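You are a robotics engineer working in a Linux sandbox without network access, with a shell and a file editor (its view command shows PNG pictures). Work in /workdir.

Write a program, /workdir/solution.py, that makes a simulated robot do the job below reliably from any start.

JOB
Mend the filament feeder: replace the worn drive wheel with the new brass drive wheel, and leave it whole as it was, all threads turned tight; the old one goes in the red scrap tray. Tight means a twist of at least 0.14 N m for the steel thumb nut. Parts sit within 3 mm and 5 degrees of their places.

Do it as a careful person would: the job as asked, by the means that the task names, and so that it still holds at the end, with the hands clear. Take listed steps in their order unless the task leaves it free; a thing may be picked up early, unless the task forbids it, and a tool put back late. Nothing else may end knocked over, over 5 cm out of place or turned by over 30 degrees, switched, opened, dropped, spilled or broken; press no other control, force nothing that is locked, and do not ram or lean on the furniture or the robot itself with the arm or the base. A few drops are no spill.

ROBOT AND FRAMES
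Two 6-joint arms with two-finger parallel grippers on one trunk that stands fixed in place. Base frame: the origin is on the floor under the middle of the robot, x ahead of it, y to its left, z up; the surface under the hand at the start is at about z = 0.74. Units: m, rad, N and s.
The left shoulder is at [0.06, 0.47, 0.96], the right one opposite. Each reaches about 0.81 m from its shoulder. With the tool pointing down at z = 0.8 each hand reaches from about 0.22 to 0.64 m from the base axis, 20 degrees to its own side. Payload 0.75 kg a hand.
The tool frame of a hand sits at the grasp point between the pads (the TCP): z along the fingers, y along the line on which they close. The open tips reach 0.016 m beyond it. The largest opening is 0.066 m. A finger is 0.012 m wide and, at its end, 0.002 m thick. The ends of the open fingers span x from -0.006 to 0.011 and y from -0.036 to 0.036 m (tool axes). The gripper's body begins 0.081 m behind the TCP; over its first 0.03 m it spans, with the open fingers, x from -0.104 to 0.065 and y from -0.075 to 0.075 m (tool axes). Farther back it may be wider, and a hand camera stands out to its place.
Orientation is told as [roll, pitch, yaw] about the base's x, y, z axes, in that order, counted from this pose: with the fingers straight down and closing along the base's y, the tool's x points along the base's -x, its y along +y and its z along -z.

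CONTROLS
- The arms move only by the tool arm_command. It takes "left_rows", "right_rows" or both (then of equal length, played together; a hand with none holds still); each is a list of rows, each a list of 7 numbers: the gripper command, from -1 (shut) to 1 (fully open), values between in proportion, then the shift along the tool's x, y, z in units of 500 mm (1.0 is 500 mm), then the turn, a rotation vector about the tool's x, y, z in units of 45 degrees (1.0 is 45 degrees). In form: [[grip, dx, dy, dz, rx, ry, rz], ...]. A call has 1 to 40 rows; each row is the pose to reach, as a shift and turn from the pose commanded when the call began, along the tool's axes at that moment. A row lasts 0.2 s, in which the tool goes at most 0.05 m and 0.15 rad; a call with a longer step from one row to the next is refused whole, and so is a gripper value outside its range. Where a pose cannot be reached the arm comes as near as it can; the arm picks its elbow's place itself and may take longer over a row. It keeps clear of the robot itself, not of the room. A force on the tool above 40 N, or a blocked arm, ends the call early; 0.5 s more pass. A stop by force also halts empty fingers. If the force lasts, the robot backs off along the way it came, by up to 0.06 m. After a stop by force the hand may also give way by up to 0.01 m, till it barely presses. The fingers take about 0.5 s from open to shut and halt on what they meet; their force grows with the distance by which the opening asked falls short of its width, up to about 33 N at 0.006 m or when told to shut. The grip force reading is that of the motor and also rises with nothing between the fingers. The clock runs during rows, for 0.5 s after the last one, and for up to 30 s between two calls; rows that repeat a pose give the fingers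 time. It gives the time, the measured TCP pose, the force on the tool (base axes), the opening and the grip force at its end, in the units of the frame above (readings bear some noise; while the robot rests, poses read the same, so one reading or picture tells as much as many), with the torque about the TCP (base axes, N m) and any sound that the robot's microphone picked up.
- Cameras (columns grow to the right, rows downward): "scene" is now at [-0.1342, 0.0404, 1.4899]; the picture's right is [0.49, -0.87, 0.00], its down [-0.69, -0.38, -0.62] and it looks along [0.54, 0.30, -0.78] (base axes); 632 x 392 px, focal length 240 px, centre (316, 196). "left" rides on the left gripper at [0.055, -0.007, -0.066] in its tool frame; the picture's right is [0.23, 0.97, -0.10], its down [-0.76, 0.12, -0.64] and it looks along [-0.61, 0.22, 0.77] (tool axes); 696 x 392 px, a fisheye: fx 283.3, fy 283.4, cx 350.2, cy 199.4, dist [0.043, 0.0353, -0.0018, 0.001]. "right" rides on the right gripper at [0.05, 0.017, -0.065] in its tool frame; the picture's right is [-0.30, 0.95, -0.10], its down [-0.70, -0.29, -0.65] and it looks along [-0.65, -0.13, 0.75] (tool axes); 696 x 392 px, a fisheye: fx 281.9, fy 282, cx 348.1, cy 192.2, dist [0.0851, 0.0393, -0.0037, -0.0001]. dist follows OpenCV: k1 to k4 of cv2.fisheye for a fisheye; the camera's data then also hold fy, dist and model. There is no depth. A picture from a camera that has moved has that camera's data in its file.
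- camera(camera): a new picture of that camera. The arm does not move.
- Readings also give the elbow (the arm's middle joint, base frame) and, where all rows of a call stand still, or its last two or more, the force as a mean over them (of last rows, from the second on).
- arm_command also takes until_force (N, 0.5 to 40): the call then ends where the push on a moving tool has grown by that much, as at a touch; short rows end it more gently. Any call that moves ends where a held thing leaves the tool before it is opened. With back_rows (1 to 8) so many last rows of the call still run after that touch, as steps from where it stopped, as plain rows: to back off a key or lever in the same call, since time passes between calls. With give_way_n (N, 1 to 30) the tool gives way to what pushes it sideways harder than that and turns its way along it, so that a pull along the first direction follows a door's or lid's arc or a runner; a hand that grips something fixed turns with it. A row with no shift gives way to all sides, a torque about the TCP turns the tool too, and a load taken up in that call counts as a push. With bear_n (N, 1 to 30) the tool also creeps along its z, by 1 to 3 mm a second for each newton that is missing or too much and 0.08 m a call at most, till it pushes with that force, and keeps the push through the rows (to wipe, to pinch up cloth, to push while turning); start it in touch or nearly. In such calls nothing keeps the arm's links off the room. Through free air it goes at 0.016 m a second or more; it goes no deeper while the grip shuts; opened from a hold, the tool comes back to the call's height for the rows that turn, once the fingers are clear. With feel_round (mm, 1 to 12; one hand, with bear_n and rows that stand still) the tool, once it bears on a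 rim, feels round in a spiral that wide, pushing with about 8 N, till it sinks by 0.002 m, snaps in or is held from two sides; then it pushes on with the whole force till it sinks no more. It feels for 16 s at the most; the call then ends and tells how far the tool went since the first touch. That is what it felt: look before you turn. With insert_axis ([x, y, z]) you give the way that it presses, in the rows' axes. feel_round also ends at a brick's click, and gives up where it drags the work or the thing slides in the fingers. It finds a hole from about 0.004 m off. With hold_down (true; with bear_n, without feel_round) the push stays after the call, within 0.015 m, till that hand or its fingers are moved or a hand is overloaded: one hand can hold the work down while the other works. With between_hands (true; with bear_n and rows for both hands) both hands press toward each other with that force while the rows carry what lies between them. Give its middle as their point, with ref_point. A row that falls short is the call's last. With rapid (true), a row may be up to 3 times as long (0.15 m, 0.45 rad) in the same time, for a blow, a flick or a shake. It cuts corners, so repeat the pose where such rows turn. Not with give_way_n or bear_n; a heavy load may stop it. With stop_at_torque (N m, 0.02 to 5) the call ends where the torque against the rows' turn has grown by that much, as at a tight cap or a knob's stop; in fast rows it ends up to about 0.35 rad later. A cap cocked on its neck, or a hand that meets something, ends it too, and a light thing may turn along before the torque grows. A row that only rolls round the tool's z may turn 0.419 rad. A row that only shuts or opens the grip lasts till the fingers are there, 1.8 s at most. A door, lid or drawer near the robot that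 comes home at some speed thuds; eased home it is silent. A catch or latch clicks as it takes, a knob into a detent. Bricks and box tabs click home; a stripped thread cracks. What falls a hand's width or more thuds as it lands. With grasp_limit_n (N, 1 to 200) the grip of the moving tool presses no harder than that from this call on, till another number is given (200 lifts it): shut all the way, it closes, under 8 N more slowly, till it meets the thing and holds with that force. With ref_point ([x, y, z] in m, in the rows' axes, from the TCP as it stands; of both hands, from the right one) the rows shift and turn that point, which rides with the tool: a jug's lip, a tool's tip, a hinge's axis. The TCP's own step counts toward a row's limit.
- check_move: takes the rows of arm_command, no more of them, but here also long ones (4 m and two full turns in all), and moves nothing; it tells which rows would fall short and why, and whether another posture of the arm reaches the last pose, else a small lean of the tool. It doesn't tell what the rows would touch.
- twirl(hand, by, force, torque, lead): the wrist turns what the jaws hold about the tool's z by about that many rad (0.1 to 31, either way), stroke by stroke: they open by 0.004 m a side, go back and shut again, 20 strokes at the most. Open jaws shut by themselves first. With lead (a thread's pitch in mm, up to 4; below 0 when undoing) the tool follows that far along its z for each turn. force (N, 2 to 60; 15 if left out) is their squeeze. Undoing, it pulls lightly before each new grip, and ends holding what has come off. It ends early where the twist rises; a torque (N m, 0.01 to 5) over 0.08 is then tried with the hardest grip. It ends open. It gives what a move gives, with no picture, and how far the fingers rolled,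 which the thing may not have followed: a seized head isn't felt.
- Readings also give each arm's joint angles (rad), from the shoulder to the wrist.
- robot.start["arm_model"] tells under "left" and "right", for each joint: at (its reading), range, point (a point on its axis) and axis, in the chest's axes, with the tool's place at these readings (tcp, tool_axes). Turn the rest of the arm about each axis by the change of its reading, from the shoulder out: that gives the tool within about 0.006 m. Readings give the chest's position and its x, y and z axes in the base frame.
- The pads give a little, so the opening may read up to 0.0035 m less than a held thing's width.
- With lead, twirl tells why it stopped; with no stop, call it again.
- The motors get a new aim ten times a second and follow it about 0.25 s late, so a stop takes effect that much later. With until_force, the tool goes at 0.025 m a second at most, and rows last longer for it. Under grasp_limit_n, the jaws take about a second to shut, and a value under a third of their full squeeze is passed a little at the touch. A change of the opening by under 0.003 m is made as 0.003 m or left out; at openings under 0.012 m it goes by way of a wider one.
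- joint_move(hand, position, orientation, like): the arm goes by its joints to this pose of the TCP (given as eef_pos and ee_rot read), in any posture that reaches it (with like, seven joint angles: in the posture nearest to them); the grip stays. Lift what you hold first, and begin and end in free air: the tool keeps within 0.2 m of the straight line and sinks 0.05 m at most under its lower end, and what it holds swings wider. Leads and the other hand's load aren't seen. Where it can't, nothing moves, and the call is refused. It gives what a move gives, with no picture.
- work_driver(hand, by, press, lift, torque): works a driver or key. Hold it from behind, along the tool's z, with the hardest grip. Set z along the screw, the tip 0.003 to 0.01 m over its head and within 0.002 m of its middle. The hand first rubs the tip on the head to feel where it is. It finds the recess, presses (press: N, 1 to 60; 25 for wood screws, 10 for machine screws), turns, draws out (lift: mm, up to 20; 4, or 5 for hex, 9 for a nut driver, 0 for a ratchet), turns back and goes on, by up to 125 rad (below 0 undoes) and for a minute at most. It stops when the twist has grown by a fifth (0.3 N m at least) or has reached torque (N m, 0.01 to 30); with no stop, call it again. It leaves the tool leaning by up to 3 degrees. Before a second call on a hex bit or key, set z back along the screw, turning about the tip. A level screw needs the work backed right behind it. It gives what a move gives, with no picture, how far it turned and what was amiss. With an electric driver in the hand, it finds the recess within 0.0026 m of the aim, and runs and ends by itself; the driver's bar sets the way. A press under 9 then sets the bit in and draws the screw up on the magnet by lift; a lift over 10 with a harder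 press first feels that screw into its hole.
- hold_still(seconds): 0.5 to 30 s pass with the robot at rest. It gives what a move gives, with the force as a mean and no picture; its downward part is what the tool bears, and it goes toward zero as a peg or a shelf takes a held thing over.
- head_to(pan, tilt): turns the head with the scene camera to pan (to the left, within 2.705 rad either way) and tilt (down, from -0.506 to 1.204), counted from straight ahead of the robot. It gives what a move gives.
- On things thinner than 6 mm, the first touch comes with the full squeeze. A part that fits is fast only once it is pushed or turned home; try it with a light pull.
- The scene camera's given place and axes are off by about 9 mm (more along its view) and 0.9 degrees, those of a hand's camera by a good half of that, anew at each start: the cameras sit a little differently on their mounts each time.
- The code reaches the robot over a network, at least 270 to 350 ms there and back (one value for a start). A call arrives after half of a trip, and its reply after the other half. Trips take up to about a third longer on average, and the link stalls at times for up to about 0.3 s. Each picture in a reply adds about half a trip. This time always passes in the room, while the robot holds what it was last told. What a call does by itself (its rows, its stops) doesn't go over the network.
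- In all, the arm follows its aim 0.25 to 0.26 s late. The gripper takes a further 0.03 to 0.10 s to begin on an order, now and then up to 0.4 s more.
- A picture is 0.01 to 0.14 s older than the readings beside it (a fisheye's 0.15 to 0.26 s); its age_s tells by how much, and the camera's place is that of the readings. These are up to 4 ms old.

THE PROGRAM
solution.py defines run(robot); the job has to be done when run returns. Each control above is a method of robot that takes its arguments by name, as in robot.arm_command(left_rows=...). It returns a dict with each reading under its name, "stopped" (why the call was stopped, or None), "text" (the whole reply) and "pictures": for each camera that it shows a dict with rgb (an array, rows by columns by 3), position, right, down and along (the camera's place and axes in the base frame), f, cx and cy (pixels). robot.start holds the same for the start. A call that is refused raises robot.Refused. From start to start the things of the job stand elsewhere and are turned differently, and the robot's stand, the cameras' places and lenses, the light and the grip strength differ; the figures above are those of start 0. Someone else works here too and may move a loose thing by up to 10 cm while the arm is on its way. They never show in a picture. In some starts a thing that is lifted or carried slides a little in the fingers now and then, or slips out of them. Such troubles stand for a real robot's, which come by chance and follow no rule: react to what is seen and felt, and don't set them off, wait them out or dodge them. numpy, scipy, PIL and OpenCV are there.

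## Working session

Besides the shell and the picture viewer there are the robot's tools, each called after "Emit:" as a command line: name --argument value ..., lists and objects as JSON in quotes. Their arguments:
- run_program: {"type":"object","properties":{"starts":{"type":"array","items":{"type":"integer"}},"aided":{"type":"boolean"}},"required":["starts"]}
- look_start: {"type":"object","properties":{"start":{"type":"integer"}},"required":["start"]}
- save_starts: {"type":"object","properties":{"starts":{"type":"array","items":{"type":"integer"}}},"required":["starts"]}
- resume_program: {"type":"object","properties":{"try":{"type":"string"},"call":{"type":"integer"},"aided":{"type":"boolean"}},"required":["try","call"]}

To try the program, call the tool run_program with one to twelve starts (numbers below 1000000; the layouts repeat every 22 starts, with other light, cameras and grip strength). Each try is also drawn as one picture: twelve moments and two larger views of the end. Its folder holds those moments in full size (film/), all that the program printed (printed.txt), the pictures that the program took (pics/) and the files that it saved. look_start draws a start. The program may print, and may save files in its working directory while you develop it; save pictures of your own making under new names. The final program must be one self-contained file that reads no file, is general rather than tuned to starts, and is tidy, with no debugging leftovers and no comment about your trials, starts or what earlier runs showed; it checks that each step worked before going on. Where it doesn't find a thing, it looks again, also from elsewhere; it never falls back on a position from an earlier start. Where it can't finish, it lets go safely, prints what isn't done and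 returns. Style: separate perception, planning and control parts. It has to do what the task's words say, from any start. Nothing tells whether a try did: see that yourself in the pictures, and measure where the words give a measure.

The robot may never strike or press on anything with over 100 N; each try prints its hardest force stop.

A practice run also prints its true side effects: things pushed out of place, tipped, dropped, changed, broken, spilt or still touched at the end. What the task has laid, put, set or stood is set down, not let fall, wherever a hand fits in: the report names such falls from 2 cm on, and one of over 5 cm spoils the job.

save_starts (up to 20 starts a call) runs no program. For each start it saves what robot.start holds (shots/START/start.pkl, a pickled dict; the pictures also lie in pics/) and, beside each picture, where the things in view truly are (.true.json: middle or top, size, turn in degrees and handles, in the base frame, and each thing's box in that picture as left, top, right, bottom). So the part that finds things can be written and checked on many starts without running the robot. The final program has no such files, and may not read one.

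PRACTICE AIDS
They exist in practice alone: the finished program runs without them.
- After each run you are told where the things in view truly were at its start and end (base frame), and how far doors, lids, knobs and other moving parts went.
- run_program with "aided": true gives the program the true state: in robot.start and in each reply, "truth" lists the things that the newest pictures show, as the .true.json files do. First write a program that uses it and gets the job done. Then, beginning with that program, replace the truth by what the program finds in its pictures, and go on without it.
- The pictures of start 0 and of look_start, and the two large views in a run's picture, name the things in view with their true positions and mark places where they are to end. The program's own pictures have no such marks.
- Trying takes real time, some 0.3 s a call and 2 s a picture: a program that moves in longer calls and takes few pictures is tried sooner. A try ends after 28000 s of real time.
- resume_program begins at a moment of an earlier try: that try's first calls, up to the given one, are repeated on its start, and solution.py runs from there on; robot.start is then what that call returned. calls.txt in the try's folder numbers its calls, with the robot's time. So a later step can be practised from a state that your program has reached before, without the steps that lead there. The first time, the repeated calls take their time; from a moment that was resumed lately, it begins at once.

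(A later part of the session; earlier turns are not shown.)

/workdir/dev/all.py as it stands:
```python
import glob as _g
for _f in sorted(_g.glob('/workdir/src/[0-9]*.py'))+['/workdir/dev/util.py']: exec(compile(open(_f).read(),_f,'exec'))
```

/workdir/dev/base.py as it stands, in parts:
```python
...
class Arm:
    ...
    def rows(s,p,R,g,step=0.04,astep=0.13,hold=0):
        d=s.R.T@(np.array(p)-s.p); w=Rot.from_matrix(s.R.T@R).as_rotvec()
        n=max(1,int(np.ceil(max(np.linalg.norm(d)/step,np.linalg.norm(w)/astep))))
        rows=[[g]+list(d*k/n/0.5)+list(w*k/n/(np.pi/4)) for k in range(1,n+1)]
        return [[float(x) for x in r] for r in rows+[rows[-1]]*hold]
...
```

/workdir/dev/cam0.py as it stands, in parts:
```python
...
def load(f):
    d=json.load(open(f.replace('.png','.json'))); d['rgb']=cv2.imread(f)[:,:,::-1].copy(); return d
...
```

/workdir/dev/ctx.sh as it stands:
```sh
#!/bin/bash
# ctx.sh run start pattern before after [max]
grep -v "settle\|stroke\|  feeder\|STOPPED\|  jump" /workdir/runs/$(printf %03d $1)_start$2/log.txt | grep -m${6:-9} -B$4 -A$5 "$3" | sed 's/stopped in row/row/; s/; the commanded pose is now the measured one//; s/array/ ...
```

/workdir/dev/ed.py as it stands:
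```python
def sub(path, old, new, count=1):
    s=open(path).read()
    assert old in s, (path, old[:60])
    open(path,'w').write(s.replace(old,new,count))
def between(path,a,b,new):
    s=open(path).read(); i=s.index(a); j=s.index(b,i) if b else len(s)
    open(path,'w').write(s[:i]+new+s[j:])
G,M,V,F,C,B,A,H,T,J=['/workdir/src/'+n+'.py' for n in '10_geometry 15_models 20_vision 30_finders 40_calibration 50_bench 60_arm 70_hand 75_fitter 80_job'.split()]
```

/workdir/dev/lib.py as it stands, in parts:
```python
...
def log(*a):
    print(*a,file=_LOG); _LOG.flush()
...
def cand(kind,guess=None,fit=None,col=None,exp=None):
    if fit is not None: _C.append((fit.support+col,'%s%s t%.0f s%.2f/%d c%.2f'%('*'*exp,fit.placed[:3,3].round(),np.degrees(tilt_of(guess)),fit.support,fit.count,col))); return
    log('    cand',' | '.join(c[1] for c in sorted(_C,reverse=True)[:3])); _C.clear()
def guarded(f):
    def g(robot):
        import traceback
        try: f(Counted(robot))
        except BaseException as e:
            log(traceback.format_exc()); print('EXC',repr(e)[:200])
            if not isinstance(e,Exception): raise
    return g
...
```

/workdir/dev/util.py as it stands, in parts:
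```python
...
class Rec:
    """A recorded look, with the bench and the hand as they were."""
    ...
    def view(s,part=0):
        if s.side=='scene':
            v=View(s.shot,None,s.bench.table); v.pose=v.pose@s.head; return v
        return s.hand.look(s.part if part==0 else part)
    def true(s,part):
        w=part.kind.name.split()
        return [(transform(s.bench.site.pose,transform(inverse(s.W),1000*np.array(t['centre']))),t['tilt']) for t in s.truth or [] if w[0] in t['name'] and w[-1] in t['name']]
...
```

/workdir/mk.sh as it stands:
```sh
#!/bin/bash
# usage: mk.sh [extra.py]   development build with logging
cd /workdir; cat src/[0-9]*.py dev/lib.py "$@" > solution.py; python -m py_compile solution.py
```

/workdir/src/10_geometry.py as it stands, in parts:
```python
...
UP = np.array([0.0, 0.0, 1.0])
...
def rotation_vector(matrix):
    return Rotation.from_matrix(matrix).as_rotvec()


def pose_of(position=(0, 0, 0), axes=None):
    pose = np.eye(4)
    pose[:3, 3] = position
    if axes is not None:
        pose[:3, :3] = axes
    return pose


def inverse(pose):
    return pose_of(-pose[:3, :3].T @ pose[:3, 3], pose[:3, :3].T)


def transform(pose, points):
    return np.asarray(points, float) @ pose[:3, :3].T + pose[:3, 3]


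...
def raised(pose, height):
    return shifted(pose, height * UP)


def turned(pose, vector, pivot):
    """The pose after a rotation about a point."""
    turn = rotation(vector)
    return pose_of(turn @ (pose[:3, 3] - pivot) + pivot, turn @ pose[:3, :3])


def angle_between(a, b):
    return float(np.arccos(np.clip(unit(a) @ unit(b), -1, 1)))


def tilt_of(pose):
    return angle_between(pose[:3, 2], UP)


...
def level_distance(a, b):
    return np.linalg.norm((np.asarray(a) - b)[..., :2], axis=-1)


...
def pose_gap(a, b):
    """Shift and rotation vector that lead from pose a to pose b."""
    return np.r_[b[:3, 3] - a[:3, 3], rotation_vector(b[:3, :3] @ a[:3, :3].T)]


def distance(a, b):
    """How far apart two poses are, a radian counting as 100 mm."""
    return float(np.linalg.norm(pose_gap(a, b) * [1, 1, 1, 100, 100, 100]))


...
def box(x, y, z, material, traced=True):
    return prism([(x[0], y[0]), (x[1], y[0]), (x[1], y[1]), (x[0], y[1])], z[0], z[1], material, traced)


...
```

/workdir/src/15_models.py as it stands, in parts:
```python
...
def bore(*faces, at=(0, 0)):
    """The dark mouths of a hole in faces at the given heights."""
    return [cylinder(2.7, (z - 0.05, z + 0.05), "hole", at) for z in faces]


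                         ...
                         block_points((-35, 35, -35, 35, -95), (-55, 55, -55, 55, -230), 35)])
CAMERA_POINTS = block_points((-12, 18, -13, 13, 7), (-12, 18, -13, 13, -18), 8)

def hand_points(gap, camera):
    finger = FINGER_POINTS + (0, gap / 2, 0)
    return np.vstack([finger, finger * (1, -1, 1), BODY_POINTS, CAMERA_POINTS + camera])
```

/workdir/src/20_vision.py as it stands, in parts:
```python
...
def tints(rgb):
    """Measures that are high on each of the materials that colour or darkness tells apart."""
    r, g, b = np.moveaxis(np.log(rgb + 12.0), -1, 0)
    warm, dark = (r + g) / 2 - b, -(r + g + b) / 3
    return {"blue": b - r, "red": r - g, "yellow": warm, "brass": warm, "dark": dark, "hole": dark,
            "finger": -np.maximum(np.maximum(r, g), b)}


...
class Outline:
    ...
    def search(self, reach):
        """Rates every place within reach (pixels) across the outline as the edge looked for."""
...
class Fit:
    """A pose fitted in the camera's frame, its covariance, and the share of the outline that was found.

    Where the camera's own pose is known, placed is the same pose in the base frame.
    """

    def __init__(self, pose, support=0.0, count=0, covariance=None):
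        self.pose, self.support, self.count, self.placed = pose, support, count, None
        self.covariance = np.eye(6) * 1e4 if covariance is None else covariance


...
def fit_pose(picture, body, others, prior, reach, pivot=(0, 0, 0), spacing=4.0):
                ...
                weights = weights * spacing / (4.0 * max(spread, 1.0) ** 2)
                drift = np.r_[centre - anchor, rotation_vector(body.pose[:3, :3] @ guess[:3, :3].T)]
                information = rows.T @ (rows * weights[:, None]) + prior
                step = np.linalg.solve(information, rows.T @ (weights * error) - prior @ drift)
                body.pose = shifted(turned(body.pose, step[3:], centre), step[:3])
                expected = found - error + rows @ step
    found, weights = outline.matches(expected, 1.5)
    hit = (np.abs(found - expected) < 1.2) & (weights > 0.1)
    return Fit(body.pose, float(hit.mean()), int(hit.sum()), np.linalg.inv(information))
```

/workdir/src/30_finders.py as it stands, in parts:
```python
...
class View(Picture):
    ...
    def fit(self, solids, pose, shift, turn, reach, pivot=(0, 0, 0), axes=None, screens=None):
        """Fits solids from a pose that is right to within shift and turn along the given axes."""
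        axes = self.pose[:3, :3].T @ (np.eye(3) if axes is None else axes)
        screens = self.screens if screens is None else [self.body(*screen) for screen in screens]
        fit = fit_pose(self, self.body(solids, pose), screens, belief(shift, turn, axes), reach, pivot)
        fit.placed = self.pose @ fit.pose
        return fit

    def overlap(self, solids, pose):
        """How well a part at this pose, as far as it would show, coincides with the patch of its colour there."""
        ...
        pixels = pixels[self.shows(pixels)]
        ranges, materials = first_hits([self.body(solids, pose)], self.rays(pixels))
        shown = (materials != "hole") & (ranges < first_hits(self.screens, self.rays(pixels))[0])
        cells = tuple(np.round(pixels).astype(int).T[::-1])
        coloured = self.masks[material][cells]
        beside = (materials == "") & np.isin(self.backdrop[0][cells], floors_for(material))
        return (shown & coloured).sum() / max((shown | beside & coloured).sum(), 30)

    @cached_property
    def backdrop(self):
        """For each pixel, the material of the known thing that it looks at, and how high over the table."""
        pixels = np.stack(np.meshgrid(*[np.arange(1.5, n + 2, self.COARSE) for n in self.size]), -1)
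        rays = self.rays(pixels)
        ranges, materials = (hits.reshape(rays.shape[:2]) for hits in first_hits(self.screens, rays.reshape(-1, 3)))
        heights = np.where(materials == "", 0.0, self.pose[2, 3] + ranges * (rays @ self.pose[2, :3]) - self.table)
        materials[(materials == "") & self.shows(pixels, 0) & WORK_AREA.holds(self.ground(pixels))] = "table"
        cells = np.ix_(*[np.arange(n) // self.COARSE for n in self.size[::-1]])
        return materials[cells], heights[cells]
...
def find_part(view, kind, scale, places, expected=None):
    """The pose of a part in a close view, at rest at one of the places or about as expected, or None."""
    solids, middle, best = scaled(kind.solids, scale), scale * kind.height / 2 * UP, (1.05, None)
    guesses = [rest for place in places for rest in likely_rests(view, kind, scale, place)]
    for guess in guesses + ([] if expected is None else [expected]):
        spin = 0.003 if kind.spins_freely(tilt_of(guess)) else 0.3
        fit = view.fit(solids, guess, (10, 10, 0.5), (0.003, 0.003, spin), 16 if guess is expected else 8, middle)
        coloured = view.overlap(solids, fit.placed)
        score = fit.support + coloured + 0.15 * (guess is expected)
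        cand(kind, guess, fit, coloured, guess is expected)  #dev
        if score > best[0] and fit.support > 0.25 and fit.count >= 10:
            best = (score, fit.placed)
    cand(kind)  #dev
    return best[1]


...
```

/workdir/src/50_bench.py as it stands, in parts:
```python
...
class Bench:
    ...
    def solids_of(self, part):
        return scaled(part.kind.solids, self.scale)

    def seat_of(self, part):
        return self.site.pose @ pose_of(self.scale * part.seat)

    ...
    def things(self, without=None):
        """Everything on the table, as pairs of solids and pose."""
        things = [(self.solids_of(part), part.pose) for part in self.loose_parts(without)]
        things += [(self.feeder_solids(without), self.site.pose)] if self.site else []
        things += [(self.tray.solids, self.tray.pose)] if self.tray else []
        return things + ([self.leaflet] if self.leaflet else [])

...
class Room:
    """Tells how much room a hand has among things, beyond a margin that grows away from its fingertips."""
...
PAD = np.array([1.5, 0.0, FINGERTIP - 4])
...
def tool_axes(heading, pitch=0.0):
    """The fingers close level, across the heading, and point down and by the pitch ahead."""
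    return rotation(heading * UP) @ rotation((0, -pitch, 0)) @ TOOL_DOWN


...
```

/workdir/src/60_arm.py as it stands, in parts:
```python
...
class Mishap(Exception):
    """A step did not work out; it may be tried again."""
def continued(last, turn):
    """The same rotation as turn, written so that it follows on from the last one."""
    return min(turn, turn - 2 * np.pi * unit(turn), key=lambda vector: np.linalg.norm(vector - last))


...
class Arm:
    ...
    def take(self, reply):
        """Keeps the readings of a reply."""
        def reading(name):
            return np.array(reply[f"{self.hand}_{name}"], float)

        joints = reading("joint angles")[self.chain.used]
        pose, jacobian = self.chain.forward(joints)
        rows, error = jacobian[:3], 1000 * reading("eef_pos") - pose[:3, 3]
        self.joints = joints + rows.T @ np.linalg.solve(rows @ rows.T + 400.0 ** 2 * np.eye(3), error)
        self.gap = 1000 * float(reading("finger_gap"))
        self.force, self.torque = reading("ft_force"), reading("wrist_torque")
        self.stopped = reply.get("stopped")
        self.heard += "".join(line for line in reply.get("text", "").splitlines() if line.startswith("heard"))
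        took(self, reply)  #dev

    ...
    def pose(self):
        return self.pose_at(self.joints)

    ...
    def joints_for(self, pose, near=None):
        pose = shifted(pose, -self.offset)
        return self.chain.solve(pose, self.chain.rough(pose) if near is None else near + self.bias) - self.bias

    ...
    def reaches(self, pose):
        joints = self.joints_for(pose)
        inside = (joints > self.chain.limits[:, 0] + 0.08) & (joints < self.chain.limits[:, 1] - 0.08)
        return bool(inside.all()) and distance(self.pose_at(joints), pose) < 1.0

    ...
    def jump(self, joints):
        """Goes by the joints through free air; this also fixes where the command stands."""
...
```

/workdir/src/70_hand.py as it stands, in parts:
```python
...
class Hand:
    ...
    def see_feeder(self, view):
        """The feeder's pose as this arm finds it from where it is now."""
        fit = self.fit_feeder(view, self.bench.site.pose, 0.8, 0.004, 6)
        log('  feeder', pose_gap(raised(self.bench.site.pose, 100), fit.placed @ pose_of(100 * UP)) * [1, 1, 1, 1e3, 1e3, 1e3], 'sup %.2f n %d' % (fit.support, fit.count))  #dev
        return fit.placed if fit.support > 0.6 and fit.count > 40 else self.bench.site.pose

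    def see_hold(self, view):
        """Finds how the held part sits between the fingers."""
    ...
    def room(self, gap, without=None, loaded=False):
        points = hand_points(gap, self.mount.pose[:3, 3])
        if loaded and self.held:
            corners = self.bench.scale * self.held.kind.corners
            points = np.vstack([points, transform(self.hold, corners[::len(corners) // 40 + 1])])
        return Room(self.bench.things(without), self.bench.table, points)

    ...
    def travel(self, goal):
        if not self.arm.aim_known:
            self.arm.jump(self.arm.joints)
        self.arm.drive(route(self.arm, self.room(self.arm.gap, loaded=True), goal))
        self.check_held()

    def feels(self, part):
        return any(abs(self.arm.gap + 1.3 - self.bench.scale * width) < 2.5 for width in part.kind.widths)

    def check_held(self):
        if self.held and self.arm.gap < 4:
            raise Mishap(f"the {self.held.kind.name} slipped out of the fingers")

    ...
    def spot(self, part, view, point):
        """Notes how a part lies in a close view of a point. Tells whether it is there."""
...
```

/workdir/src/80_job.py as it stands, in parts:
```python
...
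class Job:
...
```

View /tmp/m1.png

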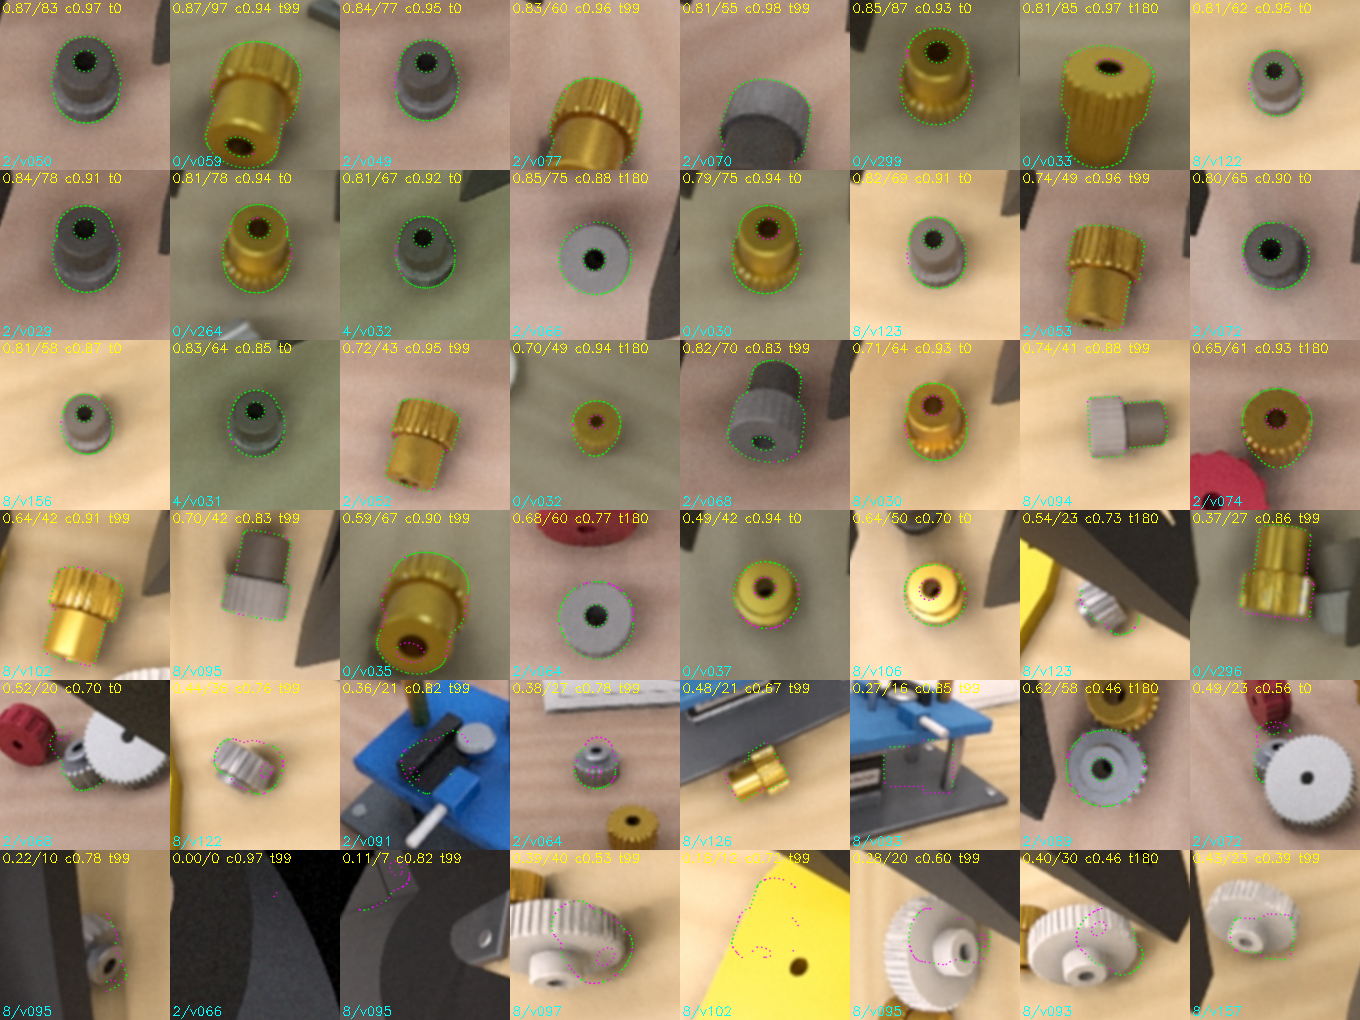

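View /tmp/m2.png

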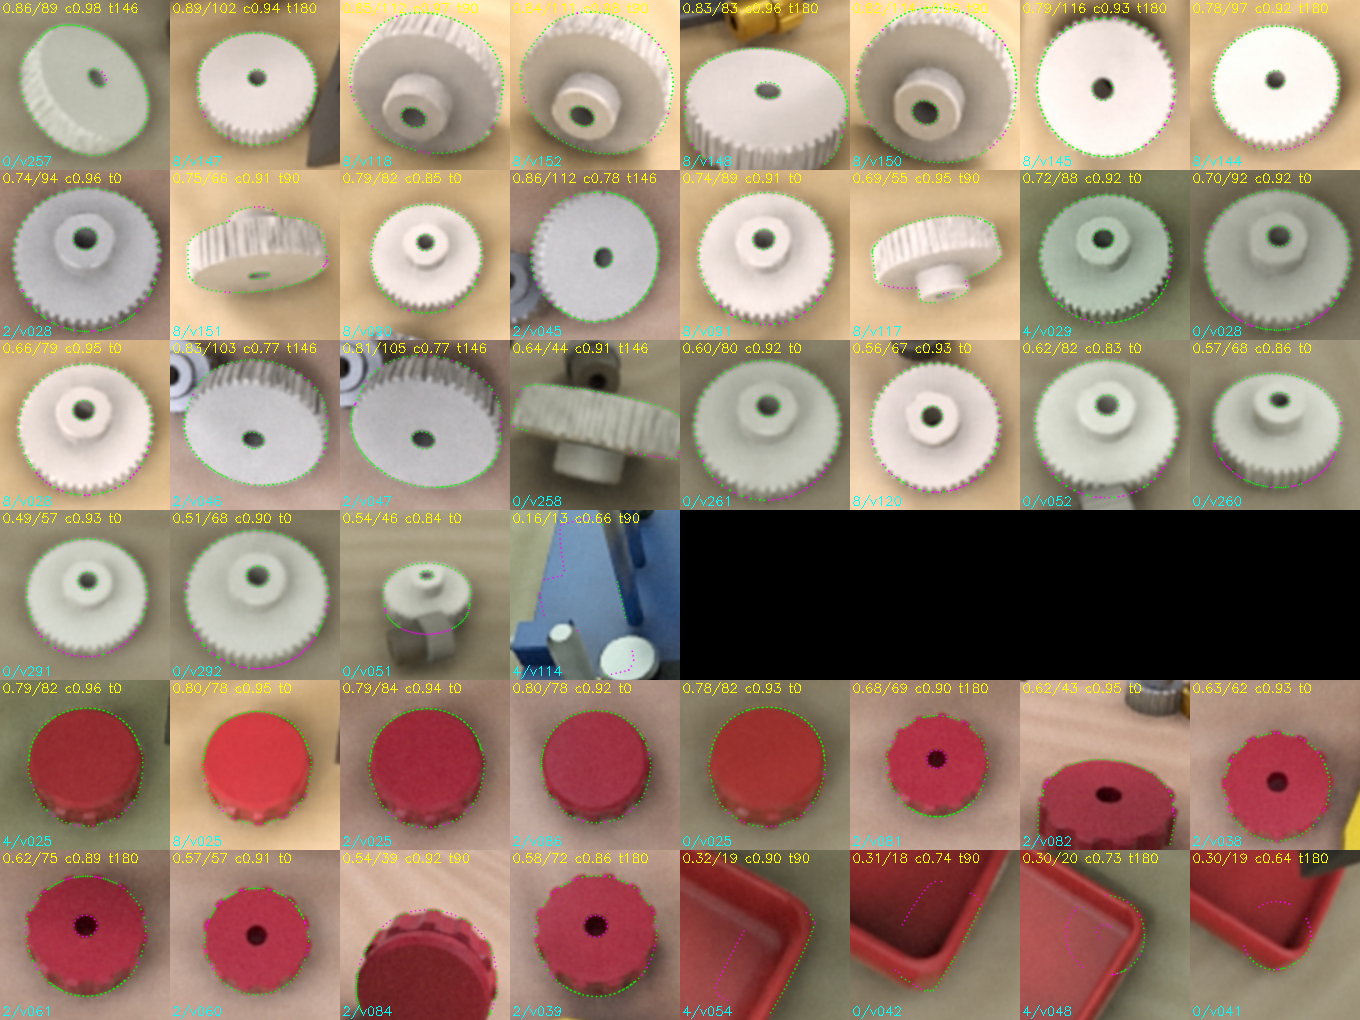

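```bash
cd /workdir && cat > /tmp/e.py <<'E'
exec(open('dev/ed.py').read())
sub(V,'''    return {"blue": b - r, "red": r - g, "yellow": warm, "brass": warm, "dark": dark, "hole": dark,''','''    return {"hole": dark, "blue": b - r, "red": r - g, "yellow": warm, "brass": warm, "dark": dark,''')
sub(V,'''    """A pose fitted in the camera's frame, its covariance, and the share of the outline that was found.

    Where the camera's own pose is known, placed is the same pose in the base frame.
    """

    def __init__(self, pose, support=0.0, count=0, covariance=None):
        self.pose, self.support, self.count, self.placed = pose, support, count, None
''','''    """A pose fitted in the camera's frame, and its covariance. Placed is that pose in the base frame.

    Found are the materials of the outline's points that lie on edges, and the support is their share.
    """

    def __init__(self, pose, support=0.0, found=(), covariance=None):
        self.pose, self.support, self.found, self.count, self.placed = pose, support, list(found), len(found), None
''')
sub(V,"float(hit.mean()), int(hit.sum()), np","float(hit.mean()), outline.inner[hit], np")
sub(F,'''    @cached_property
    def backdrop''','''    def evidence(self, solids, fit):
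        """How surely a part is where it was fitted, from 0 to about 2: by its outline, its colour and its bore."""
        outline = fit.support * fit.count / (fit.count + 12)
        return outline + self.overlap(solids, fit.placed) + 0.02 * min(fit.found.count("hole"), 10)

    @cached_property
    def backdrop''')
sub(F,"(1.05, None)","(1.3, None)")
sub(F,'''        coloured = view.overlap(solids, fit.placed)
        score = fit.support + coloured + 0.15 * (guess is expected)
        cand(kind, guess, fit, coloured, guess is expected)  #dev
        if score > best[0] and fit.support > 0.25 and fit.count >= 10:
''','''        score = view.evidence(solids, fit) + 0.12 * (guess is expected)
        cand(kind, guess, fit, score, guess is expected)  #dev
        if score > best[0]:
''')
sub('/workdir/dev/lib.py',"_C.append((fit.support+col,'%s%s t%.0f s%.2f/%d c%.2f'","_C.append((col,'%s%s t%.0f s%.2f/%d e%.2f'")
E
python /tmp/e.py; cat > dev/thover.py <<'E'
# the hover views of loose parts and the views of parts on their seats: evidence
exec(open('dev/all.py').read())
VERBOSE=False
_C=[]; res={}
def cand(kind,guess=None,fit=None,col=None,exp=None):
    if fit is not None: _C.append((col,round(np.degrees(tilt_of(guess))),exp))
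for f in sorted(sum((glob.glob(a) for a in sys.argv[1:]),[])):
    d=pickle.load(open(f,'rb'))
    if d['side']=='scene' or d['held'] is not None or d['without'] is None: continue
    r=Rec(f)
    for p in r.bench.parts:
        if p.place in('table','tray'): p.place='loose'
    p=r.part; v=r.view(); k=r.bench.scale; S=r.bench.solids_of(p)
    if p.place=='loose' and np.linalg.norm(p.pose[:3,3]-r.tool[:3,3])<75:
        _C.clear(); t=round(np.degrees(p.tilt)); r.hand.spot(p,v,p.pose[:3,3])
        e=max(c[0] for c in _C if c[1]==t); o=max([c[0] for c in _C if c[1]!=t]+[0])
        res.setdefault('loose '+p.kind.name,[]).append((round(e,2),round(e-o,2),f[5:]))
    if p.place=='feeder' and level_distance(r.bench.seat_of(p)[:3,3],r.tool[:3,3])<25:
        seat=r.hand.see_feeder(v)@pose_of(k*p.seat)
        e=max(v.evidence(S,v.fit(S,raised(seat,z),(.4,.4,3.),.01,8)) for z in (0,5,10))
        res.setdefault('seat '+p.kind.name,[]).append((round(e,2),0,f[5:]))
for k,v in sorted(res.items()): print(k,len(v),'med %.2f'%np.median([x[0] for x in v]),['%.2f %s'%(x[0],x[2][:-3]) for x in sorted(v)[:4]],['%.2f %s'%(x[1],x[2][:-3]) for x in sorted(v,key=lambda x:x[1])[:2]] if k[0]=='l' else '')
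E
python dev/thover.py 'runs/021*/v*.pk' > /tmp/o1 & python dev/thover.py 'runs/02[056]*/v0[0-5]*.pk'; wait; cat /tmp/o1
```

```text
loose brass drive wheel 19 med 2.05 ['1.59 026_start0/v035', '1.73 025_start9/v037', '1.74 026_start0/v037', '1.76 026_start2/v055'] ['-0.08 026_start0/v035', '0.49 025_start9/v035']
loose cover 4 med 2.19 ['2.13 025_start9/v059', '2.18 025_start7/v039', '2.19 025_start7/v042', '2.23 020_start0/v034'] ['2.13 025_start9/v059', '2.18 025_start7/v039']
loose red hand wheel 7 med 1.85 ['1.54 026_start2/v039', '1.84 026_start0/v025', '1.85 026_start4/v025', '1.85 020_start0/v050'] ['-0.24 026_start2/v039', '0.25 026_start4/v025']
loose thumb nut 17 med 1.70 ['1.19 026_start0/v045', '1.35 026_start0/v046', '1.61 026_start0/v027', '1.61 025_start7/v049'] ['-0.37 026_start0/v045', '-0.36 026_start0/v046']
loose white gear 12 med 1.94 ['1.79 026_start0/v052', '1.82 025_start9/v055', '1.83 020_start0/v031', '1.90 026_start8/v028'] ['0.41 025_start9/v055', '0.54 025_start9/v056']
loose worn drive wheel 9 med 2.11 ['1.53 026_start0/v029', '1.92 025_start7/v028', '1.95 025_start9/v029', '2.05 026_start2/v029'] ['0.57 026_start2/v029', '0.65 026_start0/v029']
seat brass drive wheel 3 med 1.41 ['1.29 020_start0/v030', '1.41 025_start7/v035', '1.46 025_start9/v054'] 
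seat cover 9 med 1.89 ['1.86 025_start7/v022', '1.88 025_start7/v044', '1.89 025_start9/v020', '1.89 026_start2/v019'] 
seat red hand wheel 10 med 1.75 ['1.68 026_start8/v013', '1.72 020_start0/v013', '1.72 020_start0/v052', '1.72 026_start0/v013'] 
seat thumb nut 25 med 1.68 ['1.55 025_start7/v052', '1.56 020_start0/v049', '1.59 025_start7/v048', '1.59 025_start7/v053'] 
seat white gear 10 med 1.67 ['1.54 025_start9/v058', '1.61 020_start0/v033', '1.62 025_start9/v022', '1.63 026_start2/v021'] 
seat worn drive wheel 7 med 1.71 ['1.65 026_start2/v023', '1.66 020_start0/v025', '1.67 026_start0/v023', '1.71 026_start4/v023'] 
loose brass drive wheel 14 med 2.08 ['1.89 021_start2/v035', '1.93 021_start12/v037', '2.02 021_start2/v033', '2.07 021_start2/v036'] ['0.35 021_start12/v037', '0.48 021_start2/v035']
loose cover 10 med 2.24 ['2.14 021_start6/v052', '2.21 021_start8/v035', '2.22 021_start4/v041', '2.23 021_start2/v042'] ['2.14 021_start6/v052', '2.21 021_start8/v035']
loose red hand wheel 4 med 1.87 ['1.82 021_start8/v053', '1.86 021_start4/v055', '1.87 021_start2/v055', '1.92 021_start6/v063'] ['0.30 021_start4/v055', '0.33 021_start6/v063']
loose thumb nut 15 med 1.84 ['0.12 021_start8/v039', '1.77 021_start4/v044', '1.78 021_start5/v045', '1.80 021_start4/v046'] ['0.12 021_start8/v039', '0.32 021_start5/v045']
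loose white gear 6 med 2.01 ['1.92 021_start12/v044', '1.95 021_start8/v032', '1.99 021_start4/v038', '2.03 021_start5/v038'] ['0.70 021_start12/v044', '0.71 021_start4/v038']
loose worn drive wheel 11 med 2.08 ['1.82 021_start4/v030', '1.87 021_start4/v031', '1.94 021_start6/v031', '2.04 021_start12/v034'] ['0.49 021_start4/v030', '0.61 021_start6/v031']
seat brass drive wheel 6 med 1.35 ['1.30 021_start8/v031', '1.34 021_start12/v043', '1.34 021_start5/v037', '1.36 021_start6/v038'] 
seat cover 15 med 1.90 ['1.86 021_start2/v044', '1.89 021_start1/v021', '1.89 021_start5/v043', '1.89 021_start8/v021'] 
seat red hand wheel 17 med 1.76 ['1.69 021_start8/v013', '1.69 021_start8/v055', '1.70 021_start2/v057', '1.71 021_start3/v013'] 
seat thumb nut 116 med 1.67 ['0.18 021_start3/v021', '0.18 021_start3/v024', '0.18 021_start3/v026', '0.19 021_start10/v028'] 
seat white gear 13 med 1.67 ['1.63 021_start4/v023', '1.65 021_start12/v046', '1.65 021_start5/v040', '1.67 021_start1/v023'] 
seat worn drive wheel 7 med 1.72 ['1.66 021_start8/v025', '1.69 021_start5/v028', '1.71 021_start12/v028', '1.72 021_start1/v025'] 
```

```bash
cd /workdir && cat > /tmp/e.py <<'E'
exec(open('dev/ed.py').read())
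between(T,'''            fit = max((view.fit(solids, raised(seat, rise)''','''                part.place, part.rise = "feeder"''','''            fit = max((view.fit(solids, raised(seat, rise), (0.4, 0.4, 3.0), 0.01, 8) for rise in (0, 5, 10)),
                      key=lambda fit: view.evidence(solids, fit))
            log('  on seat', part.kind.name, pose_gap(seat, fit.placed)[:3], 'sup %.2f n %d e %.2f' % (fit.support, fit.count, view.evidence(solids, fit)), 'lean %.2f roll %.2f' % (angle_between(grasp.tool[:3, 2], -UP), self.arm.roll))  #dev
            if view.evidence(solids, fit) > 1.0:
''')
E
python /tmp/e.py; cat > dev/e19.py <<'E'
def probe(robot):
    import re
    job=Job(robot); h=job.hands[0]; a=h.arm; a.jump(a.joints_for(h.home)); job.hands[1].arm.jump(job.hands[1].arm.joints_for(job.hands[1].home))
    P=hand_points(66,h.mount.pose[:3,3]); first=True
    for y in (470,250,50):
      for z in (760,860,960):
        for heading,pitch in ((0,0),(0,.4),(0,.7),(0,-.7),(1.57,0),(2.6,0)):
            if z>760 and (pitch or heading): continue
            xs=np.arange(440,100,-10); rows=[]; turn=np.zeros(3); poses=[pose_of((x,y,z),tool_axes(heading,pitch)) for x in xs]
            for p in poses:
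                l=inverse(a.aim)@p; turn=continued(turn,rotation_vector(l[:3,:3])); rows.append(np.r_[1,l[:3,3]/500,turn*4/np.pi].tolist())
            t=robot.check_move(left_rows=rows)['text']
            if first: print(t[:600]); first=False
            m=re.search(r'rows? (\d+)[^:]*: ([^;]*)',t)
            if m:
                p=poses[int(m.group(1))-1]; q=transform(p,P); w=transform(p,a.chain.wrist)
                print(y,z,heading,pitch,'x',p[0,3],m.group(2)[:36],'wrist',w.round(),'minx',[int(q[q[:,2]<zz,0].min(initial=999)) for zz in (800,850,880,900,930)])
            else: print(y,z,heading,pitch,t[:80])
run=guarded(probe)
E
./mk.sh dev/e19.py
```

```text
(no output)
```

Emit:
run_program --starts '[0]' --aided true

```text
start 0: the program ran to its end; ended at 13 s after 26 calls; force stops 0; side effects: none; picture: runs/027_start0/film.png
truly, at the start (base frame, m): brass drive wheel middle [0.405, 0.305, 0.751], turned -143.0 degrees; white gear middle [0.479, 0.228, 0.824], turned -83.0 degrees; feeder cover middle [0.479, 0.228, 0.837], turned -83.0 degrees; steel thumb nut middle [0.474, 0.275, 0.848], turned 58.0 degrees; steel thumb nut middle [0.485, 0.18, 0.849], turned 144.0 degrees; red hand wheel middle [0.479, 0.228, 0.849], turned -83.0 degrees; worn drive wheel middle [0.479, 0.228, 0.805], turned -83.0 degrees; scrap top [0.434, 0.068, 0.744], turned -68.0 degrees; red scrap tray middle [0.434, 0.068, 0.752], turned -68.0 degrees; leaflet middle [0.658, 0.133, 0.871], turned -88.0 degrees
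truly, at the end (base frame, m): brass drive wheel middle [0.405, 0.305, 0.751], turned -143.0 degrees; feeder cover middle [0.479, 0.228, 0.837], turned -83.0 degrees; steel thumb nut middle [0.474, 0.275, 0.848], turned 58.0 degrees; steel thumb nut middle [0.485, 0.18, 0.849], turned 144.0 degrees; red hand wheel middle [0.479, 0.228, 0.849], turned -83.0 degrees; scrap top [0.434, 0.068, 0.744], turned -68.0 degrees
 34 (row 22: the arm would meet the robot's body; short by 0.008 m and 0.0 rad; no clear posture reaches the last pose from here)
470 760 0 0 x 230.0 the arm would meet the robot's body wrist [230. 470. 960.] minx [207, 156, 156, 156, 156]
470 760 0 0.4 x 260.0 the arm would meet the robot's body wrist [182. 470. 944.] minx [164, 159, 159, 155, 137]
470 760 0 0.7 x 290.0 the arm would meet the robot's body wrist [161. 470. 913.] minx [180, 176, 125, 125, 99]
470 760 0 -0.7 x 180.0 the arm would meet the robot's body wrist [309. 470. 913.] minx [162, 162, 161, 161, 161]
470 760 1.57 0 x 250.0 the arm would meet the robot's body wrist [250. 470. 960.] minx [194, 174, 174, 174, 174]
470 760 2.6 0 x 270.0 the arm would meet the robot's body wrist [270. 470. 960.] minx [222, 166, 166, 166, 166]
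470 860 0 0 x 180.0 the arm would meet the robot's body wrist [ 180.  470. 1060.] minx [999, 170, 165, 157, 106]
470 960 0 0 x 120.0 the arm would meet the robot's body wrist [ 120.  470. 1160.] minx [999, 999, 999, 999, 999]
250 760 0 0 x 230.0 the arm would meet the robot's body wrist [230. 250. 960.] minx [207, 156, 156, 156, 156]
250 760 0 0.4 x 260.0 the arm would meet the robot's body wrist [182. 250. 944.] minx [164, 159, 159, 155, 137]
250 760 0 0.7 x 270.0 the arm would meet the robot's body wrist [141. 250. 913.] minx [160, 156, 105, 105, 79]
250 760 0 -0.7 x 180.0 the arm would meet the robot's body wrist [309. 250. 913.] minx [162, 162, 161, 161, 161]
250 760 1.57 0 x 250.0 the arm would meet the robot's body wrist [250. 250. 960.] minx [194, 174, 174, 174, 174]
250 760 2.6 0 x 440.0 joint 6 at its end (1 is at the shou wrist [440. 250. 960.] minx [392, 336, 336, 336, 336]
250 860 0 0 every row is in reach
250 960 0 0 every row is in reach
50 760 0 0 x 230.0 the arm would meet the robot's body wrist [230.  50. 960.] minx [207, 156, 156, 156, 156]
50 760 0 0.4 x 260.0 the arm would meet the robot's body wrist [182.  50. 944.] minx [164, 159, 159, 155, 137]
50 760 0 0.7 x 270.0 the arm would meet the robot's body wrist [141.  50. 913.] minx [160, 156, 105, 105, 79]
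50 760 0 -0.7 x 440.0 joint 2 at its end (1 is at the shou wrist [569.  50. 913.] minx [422, 422, 421, 421, 421]
50 760 1.57 0 x 250.0 the arm would meet the robot's body wrist [250.  50. 960.] minx [194, 174, 174, 174, 174]
50 760 2.6 0 x 440.0 joint 6 at its end (1 is at the shou wrist [440.  50. 960.] minx [392, 336, 336, 336, 336]
50 860 0 0 every row is in reach
50 960 0 0 every row is in reach
```

```bash
cd /workdir && cat > /tmp/e.py <<'E'
exec(open('dev/ed.py').read())
sub(A,'''        self.stopped = reply.get("stopped")
        self.heard += "".join(line for line in reply.get("text", "").splitlines() if line.startswith("heard"))
''','''        lines = reply.get("text", "").splitlines()
        self.stopped = reply.get("stopped") or "".join(line for line in lines if "out of reach" in line)
        self.heard += "".join(line for line in lines if line.startswith("heard"))
''')
sub(A,'''        joints = self.joints_for(pose)
        inside''','''        """Whether the arm takes this pose with no joint near its end and the wrist well bent."""
        joints = self.joints_for(pose)
        inside''')
sub(A,"return bool(inside.all()) and distance","return bool(inside.all()) and joints[4] > 0.35 and distance")
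sub(M,'''CAMERA_POINTS =''','''TRUNK = ([box((-300, 178), (-650, 650), (0, 885), "trunk")], np.eye(4))
CAMERA_POINTS =''')
sub(H,"return Room(self.bench.things(without), self.bench.table, points)","return Room(self.bench.things(without) + [TRUNK], self.bench.table, points)")
sub(H,'''loaded=True), goal))
        self.check_held()
''','''loaded=True), goal))
        self.check_held()
        log('  travel %.1f' % distance(self.arm.pose, goal))  #dev
        if distance(self.arm.pose, goal) > 20:
            self.arm.aim_known = False
            raise Mishap(f"the {self.side} hand did not get where it was sent")
''')
E
python /tmp/e.py; sed -i 's/  jump" /  jump\\|  travel" /' dev/ctx.sh; cat > dev/thold.py <<'E'
exec(open('dev/all.py').read())
import glob,time
VERBOSE=False
for f in sorted(sum((glob.glob(a) for a in sys.argv[1:]),[])):
    d=pickle.load(open(f,'rb'))
    if d['side']=='scene' or d['held'] is None or d['without']!=d['held']: continue
    r=Rec(f)
    for p in r.bench.parts:
        if p.place in('table','tray'): p.place='loose'
    v=r.view(); S=r.bench.solids_of(r.part); tool=r.tool; pivot=transform(inverse(r.hold),PAD)
    tr=min(r.true(r.part),key=lambda t:np.linalg.norm(t[0]-tool[:3,3]),default=None) if r.truth and r.W is not None else None
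    f0=v.fit(S,tool@r.hold,(1,.5,.5),(.01,.02,.01),6,pivot,tool[:3,:3])
    fs=[v.fit(S,tool@turned(r.hold,(0,a,0),PAD),(4,.7,4),(.02,.1,.02),25,pivot,tool[:3,:3]) for a in (-.4,-.2,0,.2,.4)]
    b=max(fs,key=lambda x:v.evidence(S,x)); e0,e1=v.evidence(S,f0),v.evidence(S,b)
    g=pose_gap(r.hold@pose_of(pivot),inverse(tool)@b.placed@pose_of(pivot))
    print('%+.2f'%(e1-e0),f[5:-3],r.part.kind.name[:5],'true t',tr and tr[1],'| e%.2f s%.2f t%.0f | e%.2f s%.2f t%.0f'%(e0,f0.support,np.degrees(tilt_of(f0.placed)),e1,b.support,np.degrees(tilt_of(b.placed))),g[[0,2]].round(1))
E
python dev/thold.py 'runs/021*/v*.pk' > /tmp/o1 & python dev/thold.py 'runs/02[056]*/v*.pk' > /tmp/o2; wait; cat /tmp/o1 /tmp/o2 | wc -l;  cat /tmp/o1 /tmp/o2 | sort -gr | head -40
```

```text
204
+0.85 025_start9/v021 cover true t 0 | e1.27 s0.37 t4 | e2.12 s1.00 t1 [0.8 5.9]
+0.71 026_start0/v300 brass true t 19 | e1.25 s0.51 t1 | e1.96 s0.93 t20 [ 2.4 -0.6]
+0.63 025_start9/v041 brass true t 19 | e1.14 s0.56 t0 | e1.77 s0.84 t24 [2.6 4.4]
+0.62 025_start9/v050 brass true t 21 | e1.23 s0.66 t0 | e1.85 s0.96 t26 [1.7 5.7]
+0.57 025_start9/v053 brass true t 20 | e1.21 s0.66 t0 | e1.78 s0.92 t26 [1.7 5.6]
+0.56 025_start9/v051 brass true t 21 | e1.19 s0.62 t0 | e1.75 s0.86 t20 [4.2 2.8]
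+0.56 025_start9/v045 brass true t 21 | e1.21 s0.63 t1 | e1.76 s0.90 t26 [1.7 5.3]
+0.51 025_start9/v040 brass true t 18 | e1.17 s0.60 t0 | e1.68 s0.83 t19 [3.3 1.6]
+0.48 025_start9/v043 brass true t 19 | e1.18 s0.61 t0 | e1.66 s0.84 t18 [4.2 2.6]
+0.46 025_start9/v044 brass true t 20 | e1.15 s0.59 t0 | e1.61 s0.79 t17 [3.5 3.7]
+0.45 025_start9/v042 brass true t 19 | e1.15 s0.62 t0 | e1.60 s0.77 t16 [3.1 4.1]
+0.43 026_start0/v036 brass true t None | e1.53 s0.63 t15 | e1.96 s0.90 t5 [ 2.4 -2.4]
+0.39 025_start9/v052 brass true t 20 | e1.19 s0.64 t0 | e1.58 s0.69 t24 [4.6 1.9]
+0.38 026_start2/v054 brass true t None | e1.63 s0.83 t98 | e2.01 s0.97 t89 [-0.6  1.7]
+0.35 025_start9/v049 brass true t 21 | e1.22 s0.61 t0 | e1.57 s0.69 t22 [3.4 3.6]
+0.35 025_start9/v047 brass true t 21 | e1.18 s0.62 t0 | e1.53 s0.71 t18 [2.8 4.5]
+0.34 025_start9/v046 brass true t 21 | e1.23 s0.66 t0 | e1.57 s0.70 t19 [3.7 3.4]
+0.30 025_start9/v048 brass true t 21 | e1.22 s0.64 t0 | e1.52 s0.75 t17 [4.  3.1]
+0.24 026_start8/v098 worn  true t None | e1.33 s0.59 t1 | e1.57 s0.72 t31 [-0.8  0.2]
+0.20 026_start0/v298 brass true t 10 | e1.45 s0.66 t18 | e1.66 s0.89 t15 [-1.3  2.9]
+0.18 026_start0/v259 white true t 65 | e1.51 s0.80 t65 | e1.70 s0.90 t64 [-0.7  1.9]
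+0.15 021_start4/v048 thumb true t 1 | e1.57 s0.76 t0 | e1.71 s0.89 t2 [ 0.9 -1.3]
+0.14 026_start2/v076 brass true t None | e1.81 s0.82 t101 | e1.95 s0.96 t100 [-0.3  2.2]
+0.14 021_start7/v020 thumb true t 1 | e1.62 s0.85 t1 | e1.77 s0.97 t4 [-1.1  2. ]
+0.13 026_start0/v286 thumb true t 135 | e0.88 s0.33 t0 | e1.01 s0.38 t14 [-1.4  2.4]
+0.12 025_start7/v055 red h true t 0 | e1.56 s0.72 t0 | e1.68 s0.84 t2 [-1.5  1.1]
+0.12 021_start8/v044 thumb true t 1 | e1.68 s0.81 t0 | e1.80 s0.94 t1 [-0.5  0.4]
+0.12 021_start2/v037 brass true t 0 | e1.76 s0.85 t1 | e1.87 s0.91 t11 [-4.7  4.8]
+0.11 026_start8/v016 thumb true t 1 | e1.59 s0.78 t1 | e1.69 s0.88 t7 [0.3 1.5]
+0.11 026_start2/v018 thumb true t 0 | e1.51 s0.75 t0 | e1.63 s0.84 t2 [-0.5  1.7]
+0.11 025_start7/v050 thumb true t 0 | e1.42 s0.78 t0 | e1.53 s0.88 t1 [-1.4  2.3]
+0.11 021_start4/v036 brass true t 2 | e1.76 s0.84 t0 | e1.87 s0.90 t2 [ 1.  -1.7]
+0.11 020_start0/v047 thumb true t 1 | e1.57 s0.77 t1 | e1.69 s0.88 t3 [0.1 0.1]
+0.11 020_start0/v014 red h true t 1 | e1.51 s0.67 t0 | e1.62 s0.74 t14 [-0.7  2.3]
+0.10 026_start4/v024 worn  true t 1 | e1.84 s0.86 t2 | e1.94 s0.95 t1 [0.1 4.3]
+0.10 026_start0/v014 red h true t 0 | e1.55 s0.70 t0 | e1.65 s0.79 t5 [0.2 0. ]
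+0.10 025_start7/v021 thumb true t 0 | e1.36 s0.79 t0 | e1.46 s0.87 t2 [-1.3  2.4]
+0.10 021_start8/v020 thumb true t 0 | e1.65 s0.81 t0 | e1.74 s0.90 t1 [-0.7  1.1]
+0.09 026_start0/v016 thumb true t 0 | e1.59 s0.80 t1 | e1.69 s0.88 t2 [-0.4  1.1]
+0.09 021_start6/v018 thumb true t 0 | e1.77 s0.87 t1 | e1.86 s0.95 t3 [-0.7  0.8]
```

```bash
cd /workdir && cat /tmp/o1 /tmp/o2 | awk '$1<0.19' | sed 's/.*start/start/' | sort -t'|' -k2 | head -12; cat > /tmp/e.py <<'E'
exec(open('dev/ed.py').read())
between(H,'    def see_hold(','    def room(','''    def see_hold(self, view):
        """Finds how the held part sits between the fingers, where it may have slid. Tells whether that is sure."""
        solids, pivot, tool = self.bench.solids_of(self.held), transform(inverse(self.hold), PAD), self.arm.pose
        fits = [view.fit(solids, tool @ self.hold, (1.0, 0.5, 0.5), (0.01, 0.02, 0.01), 6, pivot, tool[:3, :3])]
        fits += [view.fit(solids, tool @ turned(self.hold, (0, turn, 0), PAD), (4, 0.7, 4), (0.02, 0.1, 0.02), 25,
                          pivot, tool[:3, :3]) for turn in (-0.4, -0.2, 0.0, 0.2, 0.4)]
        scores = [view.evidence(solids, fit) + 0.19 * (fit is fits[0]) for fit in fits]
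        log('  hold', (pose_gap(self.hold, inverse(tool) @ fits[np.argmax(scores)].placed) * [1, 1, 1, 1e3, 1e3, 1e3]).round(1), np.array(scores), 'SLID' * bool(np.argmax(scores)))  #dev
        if max(scores) > 1.3:
            self.hold = inverse(tool) @ fits[np.argmax(scores)].placed
        return max(scores) > 1.3

''')
E
python /tmp/e.py
```

```text
start0/v286 thumb true t 135 | e0.88 s0.33 t0 | e1.01 s0.38 t14 [-1.4  2.4]
start0/v024 white true t 0 | e0.91 s0.55 t0 | e0.94 s0.58 t1 [-1.8  1.4]
start8/v113 thumb true t None | e1.12 s0.48 t0 | e1.20 s0.53 t29 [-0.3 -1.7]
start7/v021 thumb true t 0 | e1.36 s0.79 t0 | e1.46 s0.87 t2 [-1.3  2.4]
start7/v050 thumb true t 0 | e1.42 s0.78 t0 | e1.53 s0.88 t1 [-1.4  2.3]
start9/v019 thumb true t 0 | e1.42 s0.92 t0 | e1.44 s0.94 t3 [-0.9  0.2]
start0/v020 thumb true t 1 | e1.45 s0.60 t1 | e1.53 s0.64 t6 [-1.9  1.5]
start0/v014 red h true t 1 | e1.51 s0.67 t0 | e1.62 s0.74 t14 [-0.7  2.3]
start0/v018 thumb true t 1 | e1.51 s0.68 t0 | e1.56 s0.70 t4 [-0.8  1.9]
start2/v018 thumb true t 0 | e1.51 s0.75 t0 | e1.63 s0.84 t2 [-0.5  1.7]
start0/v259 white true t 65 | e1.51 s0.80 t65 | e1.70 s0.90 t64 [-0.7  1.9]
start0/v017 thumb true t 0 | e1.53 s0.70 t1 | e1.59 s0.75 t3 [-1.2  0.8]
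```

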